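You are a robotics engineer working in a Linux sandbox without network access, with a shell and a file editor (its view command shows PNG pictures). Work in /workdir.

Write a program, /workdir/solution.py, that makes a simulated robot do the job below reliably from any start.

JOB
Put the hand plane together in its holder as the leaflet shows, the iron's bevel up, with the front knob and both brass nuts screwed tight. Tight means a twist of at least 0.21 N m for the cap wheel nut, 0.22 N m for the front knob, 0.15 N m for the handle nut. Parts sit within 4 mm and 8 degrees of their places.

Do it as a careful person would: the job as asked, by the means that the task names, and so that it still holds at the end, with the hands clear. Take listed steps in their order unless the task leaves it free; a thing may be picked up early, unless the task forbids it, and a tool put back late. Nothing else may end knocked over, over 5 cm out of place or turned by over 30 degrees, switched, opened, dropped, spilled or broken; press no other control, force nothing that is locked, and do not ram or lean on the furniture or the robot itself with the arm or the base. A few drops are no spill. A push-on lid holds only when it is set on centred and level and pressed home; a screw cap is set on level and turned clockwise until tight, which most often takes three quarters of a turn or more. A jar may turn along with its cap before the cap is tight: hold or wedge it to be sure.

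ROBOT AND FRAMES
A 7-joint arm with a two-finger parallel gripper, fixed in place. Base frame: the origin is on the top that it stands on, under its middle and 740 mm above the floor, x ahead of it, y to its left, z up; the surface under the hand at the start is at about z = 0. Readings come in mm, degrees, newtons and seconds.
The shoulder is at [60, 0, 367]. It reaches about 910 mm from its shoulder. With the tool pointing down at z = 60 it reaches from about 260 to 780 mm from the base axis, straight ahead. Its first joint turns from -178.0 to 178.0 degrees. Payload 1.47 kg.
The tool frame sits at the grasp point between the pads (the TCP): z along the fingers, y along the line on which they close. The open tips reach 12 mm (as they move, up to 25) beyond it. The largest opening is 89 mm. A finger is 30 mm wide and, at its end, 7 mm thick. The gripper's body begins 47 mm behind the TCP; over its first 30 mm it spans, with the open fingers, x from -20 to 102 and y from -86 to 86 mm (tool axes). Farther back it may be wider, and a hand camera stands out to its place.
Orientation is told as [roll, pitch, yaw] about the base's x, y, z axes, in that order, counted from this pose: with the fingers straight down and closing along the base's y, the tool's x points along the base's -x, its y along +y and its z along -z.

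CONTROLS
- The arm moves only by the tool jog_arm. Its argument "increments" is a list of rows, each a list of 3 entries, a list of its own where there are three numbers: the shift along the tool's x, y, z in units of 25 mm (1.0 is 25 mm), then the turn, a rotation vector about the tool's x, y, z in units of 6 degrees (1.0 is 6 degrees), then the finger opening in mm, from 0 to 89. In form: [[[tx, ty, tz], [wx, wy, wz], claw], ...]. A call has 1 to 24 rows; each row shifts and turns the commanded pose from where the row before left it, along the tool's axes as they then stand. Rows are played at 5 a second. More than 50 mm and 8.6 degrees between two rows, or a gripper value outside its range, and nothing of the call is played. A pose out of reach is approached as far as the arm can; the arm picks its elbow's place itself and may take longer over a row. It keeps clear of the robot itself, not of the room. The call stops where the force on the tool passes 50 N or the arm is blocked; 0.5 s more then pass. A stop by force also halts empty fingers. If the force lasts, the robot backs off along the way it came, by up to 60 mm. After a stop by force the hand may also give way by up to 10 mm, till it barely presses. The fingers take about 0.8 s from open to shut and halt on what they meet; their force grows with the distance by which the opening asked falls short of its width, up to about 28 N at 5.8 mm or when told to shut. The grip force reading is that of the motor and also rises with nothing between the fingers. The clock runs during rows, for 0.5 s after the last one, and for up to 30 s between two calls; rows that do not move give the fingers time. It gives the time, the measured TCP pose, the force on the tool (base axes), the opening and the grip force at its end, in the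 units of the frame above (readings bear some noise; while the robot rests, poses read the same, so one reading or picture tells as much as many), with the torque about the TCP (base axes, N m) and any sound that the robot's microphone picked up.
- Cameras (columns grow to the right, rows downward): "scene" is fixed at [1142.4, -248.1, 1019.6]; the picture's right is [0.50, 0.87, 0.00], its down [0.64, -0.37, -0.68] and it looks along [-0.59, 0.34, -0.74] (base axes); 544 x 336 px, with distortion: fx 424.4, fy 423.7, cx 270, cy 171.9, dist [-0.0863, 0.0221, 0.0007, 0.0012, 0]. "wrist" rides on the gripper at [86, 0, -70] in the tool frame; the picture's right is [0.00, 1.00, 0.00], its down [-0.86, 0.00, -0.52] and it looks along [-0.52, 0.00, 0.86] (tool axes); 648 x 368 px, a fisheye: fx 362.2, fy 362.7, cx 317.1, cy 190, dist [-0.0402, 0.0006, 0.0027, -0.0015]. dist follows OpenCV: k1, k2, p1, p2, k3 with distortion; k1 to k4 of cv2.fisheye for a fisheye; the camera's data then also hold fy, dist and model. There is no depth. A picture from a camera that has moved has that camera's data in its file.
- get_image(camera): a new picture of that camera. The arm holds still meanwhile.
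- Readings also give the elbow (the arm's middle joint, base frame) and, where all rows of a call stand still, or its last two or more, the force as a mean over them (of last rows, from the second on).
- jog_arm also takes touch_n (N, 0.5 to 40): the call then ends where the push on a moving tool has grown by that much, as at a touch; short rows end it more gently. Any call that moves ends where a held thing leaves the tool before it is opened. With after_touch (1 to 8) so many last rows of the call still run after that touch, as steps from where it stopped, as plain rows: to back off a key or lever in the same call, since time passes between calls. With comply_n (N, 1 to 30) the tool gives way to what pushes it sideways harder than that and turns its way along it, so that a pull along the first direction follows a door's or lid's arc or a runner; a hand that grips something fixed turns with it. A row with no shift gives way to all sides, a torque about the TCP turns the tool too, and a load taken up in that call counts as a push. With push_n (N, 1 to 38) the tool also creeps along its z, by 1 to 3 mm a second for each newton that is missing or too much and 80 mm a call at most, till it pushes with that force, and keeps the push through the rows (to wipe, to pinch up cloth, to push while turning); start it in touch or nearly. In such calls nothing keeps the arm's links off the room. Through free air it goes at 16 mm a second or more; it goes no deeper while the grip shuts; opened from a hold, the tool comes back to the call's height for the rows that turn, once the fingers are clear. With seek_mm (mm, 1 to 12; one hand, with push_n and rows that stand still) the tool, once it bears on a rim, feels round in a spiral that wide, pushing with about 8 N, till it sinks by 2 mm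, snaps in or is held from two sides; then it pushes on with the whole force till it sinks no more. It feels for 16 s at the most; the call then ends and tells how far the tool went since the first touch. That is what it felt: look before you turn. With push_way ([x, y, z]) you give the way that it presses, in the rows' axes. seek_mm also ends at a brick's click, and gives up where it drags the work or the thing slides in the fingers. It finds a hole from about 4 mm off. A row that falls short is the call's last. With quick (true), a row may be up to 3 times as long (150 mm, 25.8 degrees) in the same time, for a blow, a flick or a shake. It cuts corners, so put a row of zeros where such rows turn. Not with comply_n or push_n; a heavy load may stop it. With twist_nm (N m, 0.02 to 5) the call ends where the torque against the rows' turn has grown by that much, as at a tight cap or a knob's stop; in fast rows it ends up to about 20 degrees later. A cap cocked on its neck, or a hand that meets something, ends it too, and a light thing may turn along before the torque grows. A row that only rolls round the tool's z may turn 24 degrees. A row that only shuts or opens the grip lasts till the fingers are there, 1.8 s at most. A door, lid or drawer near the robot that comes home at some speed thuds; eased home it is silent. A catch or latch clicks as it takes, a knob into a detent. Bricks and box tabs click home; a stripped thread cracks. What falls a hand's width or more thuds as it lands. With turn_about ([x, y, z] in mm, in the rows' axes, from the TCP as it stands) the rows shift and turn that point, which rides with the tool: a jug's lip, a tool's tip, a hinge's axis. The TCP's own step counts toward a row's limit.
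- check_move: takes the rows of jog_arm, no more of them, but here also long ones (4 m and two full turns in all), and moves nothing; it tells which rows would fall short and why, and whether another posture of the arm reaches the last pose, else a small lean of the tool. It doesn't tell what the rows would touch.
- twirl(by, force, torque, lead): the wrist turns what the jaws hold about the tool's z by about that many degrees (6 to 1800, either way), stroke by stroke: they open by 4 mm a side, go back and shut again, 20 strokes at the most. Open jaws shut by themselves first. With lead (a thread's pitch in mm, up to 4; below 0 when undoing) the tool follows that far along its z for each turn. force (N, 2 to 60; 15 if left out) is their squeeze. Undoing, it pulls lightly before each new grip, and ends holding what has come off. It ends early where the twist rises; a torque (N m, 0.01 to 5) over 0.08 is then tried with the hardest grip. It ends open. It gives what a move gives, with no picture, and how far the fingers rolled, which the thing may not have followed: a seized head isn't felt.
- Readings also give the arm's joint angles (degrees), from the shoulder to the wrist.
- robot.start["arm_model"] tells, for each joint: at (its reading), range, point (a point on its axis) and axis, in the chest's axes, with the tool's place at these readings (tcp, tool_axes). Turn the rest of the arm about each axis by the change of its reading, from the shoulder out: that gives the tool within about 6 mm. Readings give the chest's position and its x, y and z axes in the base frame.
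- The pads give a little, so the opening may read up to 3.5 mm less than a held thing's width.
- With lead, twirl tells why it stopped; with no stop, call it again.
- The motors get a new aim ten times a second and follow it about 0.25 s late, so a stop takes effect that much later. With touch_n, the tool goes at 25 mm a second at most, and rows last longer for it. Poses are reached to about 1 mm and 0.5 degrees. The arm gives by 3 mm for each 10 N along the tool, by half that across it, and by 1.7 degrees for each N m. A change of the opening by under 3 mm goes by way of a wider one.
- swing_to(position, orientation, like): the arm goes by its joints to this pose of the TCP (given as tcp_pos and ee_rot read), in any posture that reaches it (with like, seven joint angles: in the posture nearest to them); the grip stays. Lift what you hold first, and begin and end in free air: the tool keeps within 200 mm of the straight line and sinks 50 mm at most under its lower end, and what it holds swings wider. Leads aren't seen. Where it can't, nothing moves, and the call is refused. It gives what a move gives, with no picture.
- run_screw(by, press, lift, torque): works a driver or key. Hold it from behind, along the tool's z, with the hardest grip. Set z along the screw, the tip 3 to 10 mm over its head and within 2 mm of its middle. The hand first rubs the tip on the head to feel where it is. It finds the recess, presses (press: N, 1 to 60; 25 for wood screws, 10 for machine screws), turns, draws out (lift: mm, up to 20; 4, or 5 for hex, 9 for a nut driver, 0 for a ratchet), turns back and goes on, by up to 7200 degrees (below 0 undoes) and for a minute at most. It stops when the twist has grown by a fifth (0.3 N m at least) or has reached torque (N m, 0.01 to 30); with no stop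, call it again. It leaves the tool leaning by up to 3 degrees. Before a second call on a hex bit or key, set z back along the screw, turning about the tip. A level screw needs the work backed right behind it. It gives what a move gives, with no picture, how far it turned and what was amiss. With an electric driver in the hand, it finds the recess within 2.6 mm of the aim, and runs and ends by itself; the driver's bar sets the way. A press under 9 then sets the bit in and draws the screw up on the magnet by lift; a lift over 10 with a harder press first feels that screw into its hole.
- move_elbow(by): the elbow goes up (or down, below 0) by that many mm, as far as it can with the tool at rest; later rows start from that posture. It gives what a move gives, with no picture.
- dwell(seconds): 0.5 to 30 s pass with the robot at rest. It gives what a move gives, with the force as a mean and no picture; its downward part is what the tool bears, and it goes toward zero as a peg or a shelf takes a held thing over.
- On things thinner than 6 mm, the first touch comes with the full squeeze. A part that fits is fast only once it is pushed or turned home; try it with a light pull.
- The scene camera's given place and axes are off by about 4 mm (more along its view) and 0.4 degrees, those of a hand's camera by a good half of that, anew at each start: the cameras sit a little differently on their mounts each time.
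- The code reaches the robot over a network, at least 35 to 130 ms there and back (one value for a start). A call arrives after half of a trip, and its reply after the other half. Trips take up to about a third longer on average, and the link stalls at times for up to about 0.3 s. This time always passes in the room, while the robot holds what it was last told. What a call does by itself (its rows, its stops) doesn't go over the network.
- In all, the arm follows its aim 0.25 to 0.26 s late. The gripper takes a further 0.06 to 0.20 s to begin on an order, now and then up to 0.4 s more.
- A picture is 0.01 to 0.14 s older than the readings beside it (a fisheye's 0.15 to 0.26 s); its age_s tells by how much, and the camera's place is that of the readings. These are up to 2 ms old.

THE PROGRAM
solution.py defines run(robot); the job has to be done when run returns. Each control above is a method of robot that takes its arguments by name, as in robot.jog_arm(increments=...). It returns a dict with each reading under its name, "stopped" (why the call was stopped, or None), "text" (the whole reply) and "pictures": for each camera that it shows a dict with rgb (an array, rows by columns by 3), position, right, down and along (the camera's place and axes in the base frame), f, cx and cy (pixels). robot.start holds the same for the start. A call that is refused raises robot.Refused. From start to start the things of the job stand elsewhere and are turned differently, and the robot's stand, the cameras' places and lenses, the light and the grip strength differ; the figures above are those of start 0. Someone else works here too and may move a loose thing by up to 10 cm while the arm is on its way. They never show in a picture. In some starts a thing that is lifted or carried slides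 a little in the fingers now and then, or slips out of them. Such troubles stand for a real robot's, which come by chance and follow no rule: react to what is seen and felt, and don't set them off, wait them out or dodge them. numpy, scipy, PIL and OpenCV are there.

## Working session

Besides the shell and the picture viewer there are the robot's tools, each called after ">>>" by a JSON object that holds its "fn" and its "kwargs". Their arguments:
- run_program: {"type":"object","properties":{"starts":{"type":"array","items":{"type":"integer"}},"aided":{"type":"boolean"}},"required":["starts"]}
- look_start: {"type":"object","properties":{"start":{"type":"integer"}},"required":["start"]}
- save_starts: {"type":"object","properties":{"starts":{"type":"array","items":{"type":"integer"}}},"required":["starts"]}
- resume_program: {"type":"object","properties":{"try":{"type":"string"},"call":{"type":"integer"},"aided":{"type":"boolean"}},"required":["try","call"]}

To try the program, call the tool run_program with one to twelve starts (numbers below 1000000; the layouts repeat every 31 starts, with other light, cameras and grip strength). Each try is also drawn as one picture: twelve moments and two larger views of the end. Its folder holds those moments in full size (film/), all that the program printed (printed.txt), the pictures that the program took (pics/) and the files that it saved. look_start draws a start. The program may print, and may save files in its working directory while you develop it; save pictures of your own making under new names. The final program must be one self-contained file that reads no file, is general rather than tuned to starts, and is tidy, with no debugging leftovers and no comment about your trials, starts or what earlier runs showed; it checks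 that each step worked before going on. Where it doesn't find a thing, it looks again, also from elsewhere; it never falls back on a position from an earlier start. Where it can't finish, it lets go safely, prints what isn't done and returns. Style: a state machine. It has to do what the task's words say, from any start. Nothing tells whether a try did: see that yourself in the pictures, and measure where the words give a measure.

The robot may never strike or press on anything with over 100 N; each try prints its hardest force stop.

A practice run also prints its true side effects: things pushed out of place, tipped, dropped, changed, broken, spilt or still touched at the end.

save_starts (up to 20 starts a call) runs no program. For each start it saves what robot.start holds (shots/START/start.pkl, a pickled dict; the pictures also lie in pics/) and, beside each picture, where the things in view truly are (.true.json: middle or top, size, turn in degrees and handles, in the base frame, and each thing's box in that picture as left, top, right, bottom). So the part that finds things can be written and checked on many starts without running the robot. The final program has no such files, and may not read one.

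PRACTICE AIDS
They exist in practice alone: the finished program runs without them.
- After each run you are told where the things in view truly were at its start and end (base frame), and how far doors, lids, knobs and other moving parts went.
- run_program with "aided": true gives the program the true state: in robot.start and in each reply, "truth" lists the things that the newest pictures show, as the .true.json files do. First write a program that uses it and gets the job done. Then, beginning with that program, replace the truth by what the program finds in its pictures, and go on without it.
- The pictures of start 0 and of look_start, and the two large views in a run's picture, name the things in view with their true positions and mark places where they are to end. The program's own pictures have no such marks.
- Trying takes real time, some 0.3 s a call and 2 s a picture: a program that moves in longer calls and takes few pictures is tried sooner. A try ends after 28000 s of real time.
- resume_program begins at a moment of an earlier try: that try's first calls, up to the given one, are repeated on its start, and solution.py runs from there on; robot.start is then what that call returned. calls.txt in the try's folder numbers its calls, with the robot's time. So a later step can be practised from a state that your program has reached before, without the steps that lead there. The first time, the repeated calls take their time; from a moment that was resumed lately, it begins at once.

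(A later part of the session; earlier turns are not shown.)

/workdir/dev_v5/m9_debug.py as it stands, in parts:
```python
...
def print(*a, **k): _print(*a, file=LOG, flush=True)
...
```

```bash
cd /workdir/dev; sed -n 300,600p m6_job.py
```

```text
            return self.search
        turn = 0 if part.round else wrap(2 * (heading(seen) - heading(pose))) / 2
        if norm((seen - pose)[:3, 3]) > 12 or abs(turn) > 12:
            return self.size_up
        self.locate(view, frame(seen[:3, 3], heading(pose) + turn))
        return self.pick

    def nudge(self):
        """Pushes a part that the fingers cannot take towards open room."""
        arm, world, part = self.arm, self.world, self.part
        for first, last in itertools.islice(pushes(world, part, world.loose[part]), 8):
            if self.travel(raised(first, 50), 0):
                break
        else:
            raise Trouble("the hand does not get to it")
        note("push", apply(inv(world.plane), first[:3, 3]), apply(inv(world.plane), last[:3, 3]))
        if arm.line(first, 5, touch_n=4):
            raise Trouble("the fingers met something on the way to it")
        arm.line(last, 3, touch_n=6)
        self.failed.clear()
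        self.lift()
        return self.search

    def locate(self, view, pose):
        """Refines the part's place and heading on a close picture."""
        part, level = self.part, frame(pose[:3, 3])
        lying = inv(level) @ pose
        pieces, marks = ([apply(lying, points) for points in group] for group in (part.pieces, part.marks))
        spread = bench_spread(part) if self.stood else (0.5, 0.5, 0, 0, 0, 1)
        away = np.cross(view.pose[:3, 0], Z)
        starts = [frame(away / norm(away) * shift) @ level for shift in ((0, -3, 3, -6, 6) if self.stood else (0,))]
        fits = [fit_edges([view], pieces, marks, start, spread, (3, 2, 2), on_mat=self.stood) for start in starts]
        level, share = max(fits, key=lambda fit: fit[1])
        note("located", level[:2, 3], heading(level @ lying), share)
        show(view, part, level @ lying)
        if share < (0.35 if self.stood else 0.2):
            raise Trouble("it does not lie where it was seen")
        self.world.loose[part] = level @ lying

    def pick(self):
        arm, world, part, grasp = self.arm, self.world, self.part, self.grasp
        arm.line(hover_over(world.loose[part] @ grasp.tool, 45), still=2)
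        self.locate(arm.look(), world.loose[part])
        tool = world.loose[part] @ grasp.tool
        self.failed.append(tool)
        if not arm.line(hover_over(tool, 2), 8, touch_n=4):
            arm.line(tool, still=1)
            arm.settle(tool, (0.6, 1.0, 0.5))
        if norm((arm.tool - tool)[:3, 3]) > 5:
            note("short", untwist(inv(tool) @ arm.tool), arm.now["contact_force"])
            raise Trouble("the fingers did not get to it")
        arm.grip(0, 2)
        note("gripped", arm.width, arm.now["grip_force"], arm.now["contact_force"], untwist(inv(tool) @ arm.tool))
        if arm.width < 1.5 or abs(arm.width - grasp.width) > (3 if grasp in part.grasps else 7):
            raise Trouble("the fingers did not close on it")
        self.hold = Hold(arm.look(), part, twist(untwist(inv(arm.tool) @ tool) * (1, 0, 1, 0, 1, 0)) @ inv(grasp.tool))
        self.tight = False
        del world.loose[part]
        self.lift()
        self.failed.clear()
        note("lifted", arm.width, arm.now["contact_force"])
        return self.carry if grasp in part.grasps else self.put_down

    def lift(self):
        """Raises the hand, straight up if it can, until it and what it holds are clear."""
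        arm, world = self.arm, self.world
        for _ in range(6):
            points = apply(arm.tool, self.cloud())
            if world.clearance(points) > 12 and points[:, 2].min() > 40:
                return
            ways = [raised(arm.tool, 45), raised(hover_over(arm.tool, 30), 20), hover_over(arm.tool, 45)]
            least = min(world.clearance(points) - 1, 5)
            goal = next((w for w in ways if world.posture(w, self.cloud(), least) is not None), ways[0])
            arm.aim = arm.tool
            if arm.line(goal, 5, touch_n=12):
                raise Trouble(f"the hand was stopped in lifting ({arm.now['stopped']})")

    def check_hold(self):
        """Sees how the part lies in the fingers now. Returns how sure that is, about 1 at best."""
        if self.arm.width < 1.5:
            raise Trouble("it has slipped out of the fingers")
        view = self.arm.look()
        match = self.hold.follow(view)
        note("hold", self.hold.tipped, self.hold.slid, "match", match, "width", self.arm.width, "gap", self.gap())
        show(view, self.part, view.tool @ self.hold.pose)
        return match

    def release_poses(self):
        """The tool's poses for setting the held part on open mat, where it can be taken afresh."""
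        world, part, here = self.world, self.part, self.arm.tool
        costs, turns = releases(part, self.held, self.grasp)
        spots = apply(world.holder, [(x, y, 0) for x in range(-330, 331, 30) for y in range(-360, -109, 25)])
        spots = spots[np.abs(norm(spots[:, :2] - SHOULDER[:2]) - 480) < 140]
        room = np.array([world.clearance(spot[None] + 10 * Z) for spot in spots]) - part.size / 2
        order = norm(spots - here[:3, 3]) / 4 + np.abs(norm(spots[:, :2] - SHOULDER[:2]) - 480) / 3 - np.minimum(room, 80)
        spots = [spots[i] for i in np.argsort(order) if room[i] > 30][:40]
        for turn in turns[np.argsort(costs)[[0, 2, 6, 15, 40]]]:
            for spot, swing in itertools.product(spots, (0, 30, -30, 60, -60, 90, -90, 135, -135, 180)):
                tool = frame(spot, split_turn(here)[1] - split_turn(turn)[1] + swing) @ turn
                pose = frame((*(tool @ self.held)[:2, 3], 0), heading(tool @ self.held))
                if (world.posture(raised(tool, 3), hand_points(self.grasp.opening), 8) is not None
                        and (tilt_of(tool @ self.held) > 20
                             or any(can_pick(world, part, pose, g) for g in part.grasps[:None if part.round else 1]))):
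                    yield tool

    def put_down(self):
        """Sets the part down as nearly upright as the hand can."""
        arm, world, part = self.arm, self.world, self.part
        self.check_hold()
        for tool in itertools.islice(self.release_poses(), 30):
            if self.travel(raised(tool, 30)):
                break
        else:
            raise Trouble("there is no room to set it down")
        if not arm.line(raised(tool, 6), 5, touch_n=4):
            arm.line(raised(tool, -4 - abs(self.hold.slid)), 2, touch_n=3)
        pose = arm.tool @ self.held
        self.axis = pose[:3, 2]
        note("put down", untwist(inv(tool) @ arm.tool), "tilt", tilt_of(pose), "low", apply(pose, part.corners)[:, 2].min())
        for opening in (min(arm.width + 4, 89), self.grasp.opening):
            arm.grip(opening, 2)
        self.hold = None
        arm.line(hover_over(arm.tool, 40), 8)
        self.lift()
        world.loose[part] = frame((*pose[:2, 3], 0), heading(pose))
        return self.size_up if self.stood and tilt_of(pose) < 15 else self.search

    # -- fitting a part

    def seat_tool(self, gap, offset=(0, 0, 0)):
        """The tool's pose with the held part that far over its seat."""
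        seat = frame(offset) @ raised(self.seat, gap)
        if self.part.round:
            seat = frame(seat[:3, 3], heading(self.world.holder) + 90 - split_turn(inv(self.held))[1])
        return seat @ inv(self.held)

    def gap(self):
        """How far the held part's nose is over its seat."""
        return (apply(self.arm.tool @ self.held, self.part.nose) - apply(self.seat, self.part.nose))[2]

    def carry(self):
        hover = self.seat_tool(self.part.rims[0] + 14)
        while self.world.clearance(apply(hover, self.cloud())) < 10 and hover[2, 3] < 400:
            hover = raised(hover, 5)
        if not self.travel(hover):
            raise Trouble("there is no way to its seat")
        return self.insert

    def lower(self, offset):
        """Lowers the held part slowly past each rim. Returns whether it got to its seat or thread."""
        arm, part = self.arm, self.part
        end = THREAD_LENGTH * part.round
        for rim in part.rims:
            for _ in range(3):
                if self.gap() < rim + 2.5 or not arm.line(self.seat_tool(rim + 1.5, offset), 4, touch_n=12):
                    break
            arm.line(self.seat_tool(rim - 4, offset), 0.5, touch_n=15)
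            note("rim", rim, (apply(inv(self.world.plane) @ arm.tool @ self.held, part.nose) - apply(part.seat, part.nose)), arm.now["contact_force"])
            self.check_hold()
            if self.gap() > max(rim - 2, end + 1.2):
                return False
        if self.gap() > end + 1:
            arm.line(self.seat_tool(end, offset), 1.5, touch_n=10)
            note("end", (apply(inv(self.world.plane) @ arm.tool @ self.held, part.nose) - apply(part.seat, part.nose)), arm.now["contact_force"])
            self.check_hold()
        return self.gap() < end + 2.5

    def feel_thread(self, offset):
        """Presses the handle nut lightly on its thread. If it slides past, it is upside down."""
        self.arm.line(self.seat_tool(THREAD_LENGTH - 5, offset), 0.5, touch_n=5)
        self.check_hold()
        if self.gap() < THREAD_LENGTH - 2.5:
            self.hold = Hold(self.arm.look(), self.part, self.held @ NUT_REVERSED)
            raise Trouble("it is upside down")

    def insert(self):
        """Puts the part into its seat; where it catches, lifts it and tries a little aside."""
        arm, part = self.arm, self.part
        if self.check_hold() < 0.78 or self.hold.shifted(14, 8) or abs(arm.width - self.grasp.width) > 4:
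            raise Trouble("it has shifted in the fingers")
        for offset in SEARCH_OFFSETS:
            arm.close_in([self.seat_tool(part.rims[0] + height, offset) for height in (9, 7, 5, 3.5, 2)])
            if self.lower(offset):
                self.thread_left, self.axis = THREAD_LENGTH, Z
                if part is HANDLE_NUT:
                    self.feel_thread(offset)
                return self.tighten if part.round else self.release
            arm.line(raised(arm.aim, part.rims[0] + 6 - self.gap()), 5)
            self.check_hold()
            if self.hold.shifted(9, 2):
                raise Trouble("it has shifted in the fingers")
        raise Trouble("it does not go into its seat")

    def regrip(self):
        """Brings the open fingers round a part that sits on its thread."""
        arm, part = self.arm, self.part
        self.grasp = part.grasps[0]
        self.thread_left = np.clip((self.world.loose[part] - self.seat)[2, 3], 0, THREAD_LENGTH)
        tool = tool_pose((self.seat @ self.grasp.tool)[:3, 3] + self.thread_left * Z, heading(self.world.holder) + 90)
        if not self.travel(raised(tool, 60), self.grasp.opening):
            raise Trouble("there is no way to its seat")
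        if arm.line(tool, 5, touch_n=6):
            raise Trouble("the fingers met something on the way to it")
        arm.settle(tool)
        return self.tighten

    def tighten(self):
        """Screws the part down until the twist rises, then a little harder."""
        arm, part, turned = self.arm, self.part, 0.0
        self.hold, self.world.loose[part] = None, self.seat
        while turned < 360 * (THREAD_LENGTH / THREAD_PITCH + 2):
            stopped = arm.call("twirl", by=1800 if turned else 200, force=15, torque=1.2 * part.torque, lead=THREAD_PITCH)
            turned += max(arm.now["fingers rolled"], 60)
            arm.claw = arm.width
            left = max(self.thread_left - turned / 360 * THREAD_PITCH, 0)
            arm.settle(tool_pose((self.seat @ part.grasps[0].tool)[:3, 3] + left * Z, split_turn(arm.tool)[1]))
            if stopped and "twist" in stopped:
                arm.call("twirl", by=40, force=15, torque=1.5 * part.torque, lead=THREAD_PITCH)
                note("turned", turned)
                self.tight = True
                return self.release
        self.axis = -self.axis
        raise Trouble("it does not get tight")

    def release(self):
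        arm = self.arm
        arm.grip(max(self.grasp.width + 10, arm.width), 2)
        self.hold, self.world.loose[self.part] = None, self.seat
        arm.line(raised(arm.tool, 50), 12)
        return self.inspect

    def inspect(self):
        """Sees that the part is in its seat."""
        part, self.views = self.part, self.picture_plane()
        pose, share = fit_edges(self.views, part.pieces, part.marks, self.seat,
                                (2, 2, 2, 2, 2, 0 if part.round else 2), (4, 3, 2), on_mat=False)
        note("seated", untwist(inv(self.seat) @ pose), share, len(self.views))
        note(*[show(view, part, pose) for view in self.views][:0])
        if share < 0.5 or not self.in_seat(pose):
            raise Trouble("it is not seen in its seat")
        return self.book

    def book(self):
        """Counts the part as fitted, and keeps the last pictures as the new record of the plane."""
        world = self.world
        for view in self.views:
            self.record[self.record.index(view.before)], view.before = view, None
        del world.loose[self.part]
        world.fitted.append(self.part)
        self.begin_part()
        return self.size_up if len(world.fitted) < len(PARTS) else None

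    # -- when a step has failed

    def recover(self):
        """Gets clear, sets down what is still held, and looks for the part again."""
        arm = self.arm
        arm.aim = arm.tool
        arm.play([], 2)
        if self.hold is None or arm.width < 1.5:
            self.hold = None
            arm.grip(min(max(arm.width + 10, arm.claw), 89), 2)
        self.lift()
        if self.hold:
            return self.put_down
        return self.search if self.record else self.find_holder

    def give_up(self):
        """Sets down what is held, lets go and gets clear."""
        arm = self.arm
        if self.hold and arm.width > 1.5:
            try:
                self.put_down()
            except Trouble:
                arm.line(moved_to(arm.tool, arm.tool[:3, 3] * (1, 1, 0)), 5, touch_n=3)
        self.hold = None
        arm.grip(min(arm.width + 15, 89), 2)
        self.lift()


def run(robot):
    job = Job(robot)
    job.run(job.find_holder)
```

```bash
cd /workdir; python3 -m pyflakes solution.py 2>&1 | head; awk 'length>125' solution.py | wc -l; grep -h "leaflet" runs/02[5-9]*/printed.txt runs/03*/printed.txt | grep -v true | awk '{print $0}' | cut -c1-100 | head -50; cat dev/m9_debug.py | head -150
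```

```text
python3.13: No module named pyflakes
6


# ================================================================ DEV ONLY
import pickle, io, base64, traceback, time, zlib
np.set_printoptions(suppress=True, precision=2, linewidth=200)
DBG = dict(calls=0, t=0, views=[], shows=[], truth={}, snaps={}, state='', dropped={}, exams=[])
_print = print
LOG = open('log.txt', 'w')
def print(*a, **k): _print(*a, file=LOG, flush=True)
def note(*a):
    if not a: return
    print('  ', *[('%.2f' % x if isinstance(x, (float, np.floating)) else x) for x in a])
def show(view, part, pose):
    DBG['shows'].append((getattr(view, 'index', -1), part.name, pose, DBG['state']))
def brief(o):
    skip = ('joint angles', 'elbow', 'chest', 'contact_force', 'grip_force', 'joints allow')
    return ' | '.join(l for l in o['text'].split('\n') if not l.startswith(skip))[:600]
class Spy:
    def __init__(s, r): s.r = r; s.start = r.start; s.Refused = r.Refused
    def __getattr__(s, n):
        def f(**k):
            DBG['calls'] += 1
            if n == 'twirl' and FAST:
                k['by'] = 100 if k['by'] > 100 else 6
                o = s.r.twirl(**k); o['stopped'] = 'twist (skipped)'; return o
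            o = getattr(s.r, n)(**k)
            DBG['t'] = o.get('t', DBG['t'])
            for t in o.get('truth') or []: DBG['truth'][t['name']] = t
            if n in ('twirl',) or 'push_n' in k or 'twist_nm' in k or 'sound' in o['text'] or 'hear' in o['text']: print('    #%d %s %s' % (DBG['calls'], n, {a: b for a, b in k.items() if a != 'increments'}), brief(o))
            elif o.get('stopped'): print('    #%d stopped' % DBG['calls'], o['stopped'][:50 if 'as was asked' in o['stopped'] else 300])
            return o
        return f
_look = Arm.look
def look(self):
    v = _look(self); v.index = len(DBG['views'])
    DBG['views'].append(dict(picture=v.lens, tool=v.tool, opening=v.opening, state=DBG['state'], call=DBG['calls'], truth=dict(DBG['truth'])))
    if DBG['truth'] and DBG.get('part') and not DBG['state'].startswith(('find_h','surv','calib')):
        t = DBG['truth'].get(DBG['part'])
        j = DBG.get('job')
        if t and j is not None and j.held is not None:
            P = v.tool @ j.held; c = apply(P, j.part.middle)
            print('      truth-held', np.round(np.array(t['centre']) - c, 1), 'yaw %.0f tilt %s/%.0f' % (wrap(t['yaw'] - heading(P)), t['tilt'], tilt_of(P)))
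        elif t and t != DBG.get('said'): print('      truth', t['name'], t['centre'], t['yaw'], t['tilt'], t['foot_top_z']); DBG['said'] = t
    return v
Arm.look = look
_OBJ = {p.name: p for p in PARTS}
for p in PARTS:
    for i, g in enumerate(p.grasps): _OBJ['%s/%d' % (p.name, i)] = g
_OBJ.update(Hold=Hold, Grasp=Grasp)
_IDS = {id(o): k for k, o in _OBJ.items()}
class Pk(pickle.Pickler):
    def persistent_id(s, o): return _IDS.get(id(o))
class Un(pickle.Unpickler):
    def persistent_load(s, k): return _OBJ[k]
def dumps(x):
    b = io.BytesIO(); Pk(b).dump(x); return b.getvalue()
_find_pose = find_pose
def find_pose(views, world, part, spot):
    DBG['exams'].append(dumps(dict(views=[(v.index, v.before and v.before.index) for v in views], part=part, spot=spot, call=DBG['calls'], truth=DBG['truth'].get(part.name),
                                   world={k: v for k, v in vars(world).items() if k != 'chain'})))
    print('   exam', len(DBG['exams']) - 1)
    return _find_pose(views, world, part, spot)
def snapshot(job, state):
    j = {k: v for k, v in vars(job).items() if k not in ('arm', 'world', 'robot', 'views', 'record') and not isinstance(v, View) and not callable(v)}
    DBG['snaps'][DBG['calls']] = dumps(dict(state=state.__name__, job=j, record=[v.index for v in job.record], dropped=DBG['dropped'], world={k: v for k, v in vars(job.world).items() if k != 'chain'}, chain=vars(job.world.chain),
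                    arm=dict(aim=job.arm.aim, claw=job.arm.claw, mount=job.arm.mount, now={k: v for k, v in job.arm.now.items() if k not in ('pictures', 'truth')})))
_play = Arm.play
def play(self, poses, still=0, **o):
    # test of the recovery: let go of the part somewhere on the carry
    j = DBG.get('job')
    if DROP and DBG['state'].startswith('carry') and len(poses) > 1 and j.part.name not in DBG['dropped'] and (DROP_PARTS is None or PARTS.index(j.part) in DROP_PARTS):
        rng = np.random.default_rng(int(abs(j.world.holder[0, 3]) * 1000 + DBG['calls'] + SEED))
        k = min(len(poses) - 1, int(len(poses) * rng.uniform(*DROP)))
        DBG['dropped'][j.part.name] = 1
        _play(self, poses[:k]); self.claw = min(self.width + 12, 89)
        _play(self, poses[k:k + 1], 2); self.claw = 0; _play(self, [], 3)
        print('   DROPPED at', k, 'of', len(poses), self.tool[:3, 3], 'plane', apply(inv(j.world.plane), self.tool[:3, 3]))
        self.now['stopped'] = 'test drop'; return 'test drop'
    return _play(self, poses, still, **o)
Arm.play = play
_in_seat = Job.in_seat
Job.in_seat = lambda s, pose, above=0.0: _in_seat(s, pose, THREAD_LENGTH + 1 if FAST and s.part.round else above)
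class Halt(BaseException): pass
def watch(job):
    def wrapped(name):
        f = getattr(Job, name)
        def g(self):
            part = self.part.name if len(self.world.fitted) < 8 else '-'
            DBG['state'] = name + ' ' + part; DBG['part'] = part
            snapshot(self, g)
            print('[%d t=%.0f v%d] %s' % (DBG['calls'], DBG['t'], len(DBG['views']), DBG['state']))
            if STOP and DBG['state'].startswith(STOP) and DBG['calls'] != DBG.get('first'): raise Halt()
            try: return f(self)
            except (Trouble, self.robot.Refused) as e:
                if 'test drop' not in str(e):
                    print('   TROUBLE', DBG['state'], e); DBG['troubles'] = DBG.get('troubles', 0) + 1
                    if self.setbacks + 1 >= MAXT: raise Halt()
                raise
            except Exception:
                print(traceback.format_exc()[-1500:]); raise Halt()
        g.__name__ = name
        setattr(Job, name, g)
    for n in STATES:
        if hasattr(Job, n): wrapped(n)
STATES = 'find_holder survey calibrate search approach pick carry insert tighten release regrip put_down recover give_up inspect nudge resume size_up'.split()
def run(robot):
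    spy = Spy(robot)
    for t in robot.start.get('truth') or []: DBG['truth'][t['name']] = t
    try:
        if RESUME:
            d = Un(io.BytesIO(zlib.decompress(base64.b64decode(RESUME[1])))).load(); DBG['calls'] = DBG['first'] = RESUME[0]
            spy.start = d['arm']['now']; DBG['dropped'] = d.get('dropped', {})
            Chain.__init__ = lambda s, start: vars(s).update(d['chain'])
            job = Job(spy); d['job'].pop('picks', 0); vars(job).update(d['job']); vars(job.world).update(d['world']); vars(job.arm).update(d['arm'])
            for v in pickle.loads(base64.b64decode(RESUME[2])):
                v['picture']['rgb'] = cv2.imdecode(v['picture']['rgb'], 1)
                job.record.append(View(v['picture'], v['tool'], job.arm.mount, v['opening'])); job.record[-1].index = len(DBG['views']); DBG['views'].append(v)
            first = d['state']
            if AT: DBG['calls'] = DBG['first'] = AT; job.arm.now = robot.start if 'tcp_pos' in robot.start else robot.dwell(seconds=0.5); job.arm.aim = job.arm.tool
        else:
            job = Job(spy); first = 'find_holder'
        DBG['part'] = job.part.name if len(job.world.fitted) < 8 else None
        watch(job)
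        DBG['job'] = job
        if EXPERIMENT: EXPERIMENT(job)
        else: job.run(getattr(job, first))
    except Halt:
        pass
    except Exception:
        print(traceback.format_exc()[-1500:])
    print('END calls', DBG['calls'], 't', DBG['t'], 'pictures', len(DBG['views']), 'cpu %.0f' % time.process_time())
    j = DBG.get('job')
    print('FITTED', len(j.world.fitted), 'troubles', DBG.get('troubles', 0))
    L = open('log.txt').read().split('\n')
    _print(' ; '.join(l.strip()[:70] for l in L if 'TROUBLE' in l or 'Error' in l or l.startswith(('FITTED', 'END')))[-400:])
    for v in DBG['views']:
        v['picture'] = dict(v['picture'], rgb=cv2.imencode('.png', v['picture']['rgb'])[1])
    pickle.dump(dict(views=DBG['views'], shows=DBG['shows'], snaps=DBG['snaps'], exams=DBG['exams'], mount=j.arm.mount, plane=j.world.plane, holder=j.world.holder, leaflet=j.world.leaflet), open('dbg.pkl', 'wb'))
EXPERIMENT = None
```

```bash
cd /workdir; python3 - <<'E'
import json,glob
for s in range(31):
    for f in sorted(glob.glob(f'shots/{s}/pics/*scene*.true.json'))[:1]:
        d=json.load(open(f))
        things=d if isinstance(d,list) else d.get('things',d)
        for t in things:
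            if 'iron' in t.get('name','') and 'rest' not in t.get('name',''):
                print(s,{k:v for k,v in t.items() if k not in('box',)})
E
```

```text
0 {'name': 'plane iron', 'centre': [171.0, 269.0, 16.0], 'size': [106.0, 51.0, 5.0], 'yaw': 17.0, 'tilt': 0, 'foot_top_z': [14.0, 19.0]}
1 {'name': 'plane iron', 'centre': [300.0, 212.0, 16.0], 'size': [106.0, 51.0, 5.0], 'yaw': 13.0, 'tilt': 0, 'foot_top_z': [14.0, 19.0]}
2 {'name': 'plane iron', 'centre': [214.0, 189.0, 16.0], 'size': [106.0, 51.0, 5.0], 'yaw': -19.0, 'tilt': 0, 'foot_top_z': [14.0, 19.0]}
3 {'name': 'plane iron', 'centre': [820.0, -86.0, 16.0], 'size': [106.0, 51.0, 5.0], 'yaw': 172.0, 'tilt': 0, 'foot_top_z': [14.0, 19.0]}
4 {'name': 'plane iron', 'centre': [171.0, 206.0, 16.0], 'size': [106.0, 51.0, 5.0], 'yaw': -35.0, 'tilt': 0, 'foot_top_z': [14.0, 19.0]}
5 {'name': 'plane iron', 'centre': [212.0, 182.0, 16.0], 'size': [106.0, 51.0, 5.0], 'yaw': 38.0, 'tilt': 0, 'foot_top_z': [14.0, 19.0]}
6 {'name': 'plane iron', 'centre': [21.0, 273.0, 16.0], 'size': [106.0, 51.0, 5.0], 'yaw': -13.0, 'tilt': 0, 'foot_top_z': [14.0, 19.0]}
7 {'name': 'plane iron', 'centre': [188.0, -21.0, 16.0], 'size': [106.0, 51.0, 5.0], 'yaw': -37.0, 'tilt': 0, 'foot_top_z': [14.0, 19.0]}
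8 {'name': 'plane iron', 'centre': [151.0, 268.0, 16.0], 'size': [106.0, 51.0, 5.0], 'yaw': 1.0, 'tilt': 0, 'foot_top_z': [14.0, 19.0]}
9 {'name': 'plane iron', 'centre': [261.0, 142.0, 16.0], 'size': [106.0, 51.0, 5.0], 'yaw': -34.0, 'tilt': 0, 'foot_top_z': [14.0, 19.0]}
10 {'name': 'plane iron', 'centre': [138.0, 522.0, 16.0], 'size': [106.0, 51.0, 5.0], 'yaw': -103.0, 'tilt': 0, 'foot_top_z': [14.0, 19.0]}
11 {'name': 'plane iron', 'centre': [205.0, 115.0, 16.0], 'size': [106.0, 51.0, 5.0], 'yaw': 29.0, 'tilt': 0, 'foot_top_z': [14.0, 19.0]}
12 {'name': 'plane iron', 'centre': [185.0, 214.0, 16.0], 'size': [106.0, 51.0, 5.0], 'yaw': -4.0, 'tilt': 0, 'foot_top_z': [14.0, 19.0]}
13 {'name': 'plane iron', 'centre': [180.0, -12.0, 16.0], 'size': [106.0, 51.0, 5.0], 'yaw': -48.0, 'tilt': 0, 'foot_top_z': [14.0, 19.0]}
14 {'name': 'plane iron', 'centre': [125.0, 329.0, 16.0], 'size': [106.0, 51.0, 5.0], 'yaw': 3.0, 'tilt': 0, 'foot_top_z': [14.0, 19.0]}
15 {'name': 'plane iron', 'centre': [275.0, 218.0, 16.0], 'size': [106.0, 51.0, 5.0], 'yaw': 2.0, 'tilt': 0, 'foot_top_z': [14.0, 19.0]}
16 {'name': 'plane iron', 'centre': [214.0, 155.0, 16.0], 'size': [106.0, 51.0, 5.0], 'yaw': -6.0, 'tilt': 0, 'foot_top_z': [14.0, 19.0]}
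17 {'name': 'plane iron', 'centre': [271.0, 297.0, 16.0], 'size': [106.0, 51.0, 5.0], 'yaw': -8.0, 'tilt': 0, 'foot_top_z': [14.0, 19.0]}
18 {'name': 'plane iron', 'centre': [263.0, 162.0, 16.0], 'size': [106.0, 51.0, 5.0], 'yaw': -1.0, 'tilt': 0, 'foot_top_z': [14.0, 19.0]}
19 {'name': 'plane iron', 'centre': [237.0, 297.0, 16.0], 'size': [106.0, 51.0, 5.0], 'yaw': 39.0, 'tilt': 0, 'foot_top_z': [14.0, 19.0]}
20 {'name': 'plane iron', 'centre': [613.0, 352.0, 16.0], 'size': [106.0, 51.0, 5.0], 'yaw': -134.0, 'tilt': 0, 'foot_top_z': [14.0, 19.0]}
21 {'name': 'plane iron', 'centre': [234.0, 207.0, 16.0], 'size': [106.0, 51.0, 5.0], 'yaw': -3.0, 'tilt': 0, 'foot_top_z': [14.0, 19.0]}
22 {'name': 'plane iron', 'centre': [194.0, 115.0, 16.0], 'size': [106.0, 51.0, 5.0], 'yaw': 30.0, 'tilt': 0, 'foot_top_z': [14.0, 19.0]}
23 {'name': 'plane iron', 'centre': [699.0, 303.0, 16.0], 'size': [106.0, 51.0, 5.0], 'yaw': -138.0, 'tilt': 0, 'foot_top_z': [14.0, 19.0]}
24 {'name': 'plane iron', 'centre': [211.0, 34.0, 16.0], 'size': [106.0, 51.0, 5.0], 'yaw': 33.0, 'tilt': 0, 'foot_top_z': [14.0, 19.0]}
25 {'name': 'plane iron', 'centre': [186.0, 153.0, 16.0], 'size': [106.0, 51.0, 5.0], 'yaw': -2.0, 'tilt': 0, 'foot_top_z': [14.0, 19.0]}
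26 {'name': 'plane iron', 'centre': [205.0, -46.0, 16.0], 'size': [106.0, 51.0, 5.0], 'yaw': -71.0, 'tilt': 0, 'foot_top_z': [14.0, 19.0]}
27 {'name': 'plane iron', 'centre': [177.0, 218.0, 16.0], 'size': [106.0, 51.0, 5.0], 'yaw': 7.0, 'tilt': 0, 'foot_top_z': [14.0, 19.0]}
28 {'name': 'plane iron', 'centre': [248.0, 168.0, 16.0], 'size': [106.0, 51.0, 5.0], 'yaw': 17.0, 'tilt': 0, 'foot_top_z': [14.0, 19.0]}
29 {'name': 'plane iron', 'centre': [190.0, -60.0, 16.0], 'size': [106.0, 51.0, 5.0], 'yaw': -47.0, 'tilt': 0, 'foot_top_z': [14.0, 19.0]}
30 {'name': 'plane iron', 'centre': [112.0, 274.0, 16.0], 'size': [106.0, 51.0, 5.0], 'yaw': 11.0, 'tilt': 0, 'foot_top_z': [14.0, 19.0]}
```

```bash
cd /workdir; grep -H "leaflet" runs/02[5-9]*/log.txt runs/03*/log.txt 2>/dev/null | cut -c1-110 | awk '{print $3}' | sort | tr '\n' ' '; ls runs | tail -15; ls runs/032_start33; awk 'length>120 {print FILENAME": "FNR": "length}' solution.py
```

```text
0.83 0.85 0.85 0.85 0.87 0.88 0.88 0.88 0.89 0.90 0.91 0.91 0.92 0.92 0.92 0.93 0.93 0.93 0.93 0.93 0.93 0.94 0.94 0.94 0.94 0.94 0.94 0.94 0.94 0.95 0.95 0.95 0.96 0.96 0.96 0.96 0.97 0.97 0.97 0.97 0.97 0.97 0.97 0.98 0.98 0.98 1.00 029_start3
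030_start21
031_start22
032_start25
032_start33
032_start35
032_start36
032_start38
032_start40
032_start41
032_start42
032_start44
032_start49
032_start54
032_start61
calls.txt
dbg.pkl
film
film.png
log.txt
pics
printed.txt
solution.py
solution.py: 203: 123
solution.py: 305: 123
solution.py: 316: 127
solution.py: 334: 121
solution.py: 484: 122
solution.py: 586: 127
solution.py: 601: 121
solution.py: 629: 123
solution.py: 683: 131
solution.py: 707: 128
solution.py: 821: 123
solution.py: 823: 123
solution.py: 1112: 122
solution.py: 1138: 121
solution.py: 1191: 122
solution.py: 1195: 129
solution.py: 1365: 121
solution.py: 1380: 129
solution.py: 1401: 122
solution.py: 1668: 122
solution.py: 1782: 122
```

```bash
cd /workdir; cat dev/ed.py; awk 'length>120 {print FNR": "$0}' solution.py
```

```text
def sub(f,a,b,n=1):
    f='/workdir/dev/'+f; s=open(f).read(); assert a in s,(f,a); open(f,'w').write(s.replace(a,b) if n==0 else s.replace(a,b,n))
def between(f,a,b,new):
    """replace from the start of a up to (not incl.) b"""
    f='/workdir/dev/'+f; s=open(f).read(); i=s.index(a); j=s.index(b,i) if b else len(s); open(f,'w').write(s[:i]+new+s[j:])
203:             out[out < 60] = np.min([np.maximum(box_distance(near, low, high), (near @ faces[:, :3].T + faces[:, 3]).max(1))
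305:      lathe([(10.1, 17), (13.6, 22), (17.1, 28), (18.5, 33), (19, 38), (18.2, 43), (16.5, 47), (14.1, 50.5), (4.9, 53.1)])],
316:      Pinch((0.4, 0, 55), 35.3, (1, 0, 0.26), cost=3), Pinch((5.6, 0, 94), 56.6, X, cost=2), Pinch((0, 0, 5), 67.3, X, cost=4)])
334:     + [lathe([(3, 12), (3, top)], x) for x, top in ((FRONT_PIN, 24.5), (FRONT_STUD, 34), (CAP_STUD, 49), (REAR_PIN, 28))]
484:         here, there = (np.stack([np.interp(at + d, along, c, period=along[-1]) for c in loop.T], -1) for d in (-0.2, 0.2))
586:         strength = edge_strength(view, view.project(apply(view.tool @ pose, points)) + steps[:, None, None] * normals, normals)
601:         return edge_strength(view, view.project(points) + self.offsets, self.normals) @ self.weights / self.weights.sum()
629:     off = (np.abs(local[..., 0]) > SIDE_WALLS - 20) | (local[..., 1] > BACK_WALL - 15) | (local[..., 1] < BENCH_FRONT + 15)
683:         tries = [frame(view.onto(middle, z + centre[2]), yaw) @ frame(-centre) for yaw in range(0, 360, 360 if part.round else 15)]
707:     gaps = [norm((view.tint - np.roll(then, shift, (0, 1))) * (1, 1, 0.3)) for shift in itertools.product((-1, 0, 1), repeat=2)]
821:         rough += [pose for _, _, pose in sightings(view, world, [part]) if norm((apply(pose, centre) - spot)[:2]) < 15][:1]
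823:     tips = [frame(centre) @ twist(np.r_[0, 0, 0, angle * axis]) @ frame(-centre) for axis in (X, Y) for angle in (-16, 16)]
1112:             and all(world.posture(hover_over(tool, h), cloud, margin + h / 15, part) is not None for h in (0, 15, 35, 70))
1138:     return tilt / 4 + np.clip(tilt - 5, 0, 8) / 2 + (height + part_low) / 3 + lean / 30 + np.maximum(lean - 70, 0), turns
1191:                 found.append((height / 4 - min(room) - min(room[-1], 30) / 2, first, frame(length * lane[:3, 0]) @ first))
1195:                 and all(world.posture(tool, cloud, 1, part) is not None for tool in way_in + list(np.linspace(first, last, 7)))):
1365:         if stopped or min(world.clearance(apply(pose, self.cloud())) for pose in poses) < 10 or arm.play(poses, still=2):
1380:         if way is None and world.route(arm.tool, arm.joints, world.chain.forward(self.plain_posture())[0], cloud, False) is None:
1401:         return self.look_at(target, bearing(target) + turn + np.array([0, 40, -40, 90, -90]), (75, 60, 90, 50), distances)
1668:         order = norm(spots - here[:3, 3]) / 4 + np.abs(norm(spots[:, :2] - SHOULDER[:2]) - 480) / 3 - np.minimum(room, 80)
1782:             stopped = arm.call("twirl", by=1800 if turned else 200, force=15, torque=1.2 * part.torque, lead=THREAD_PITCH)
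```

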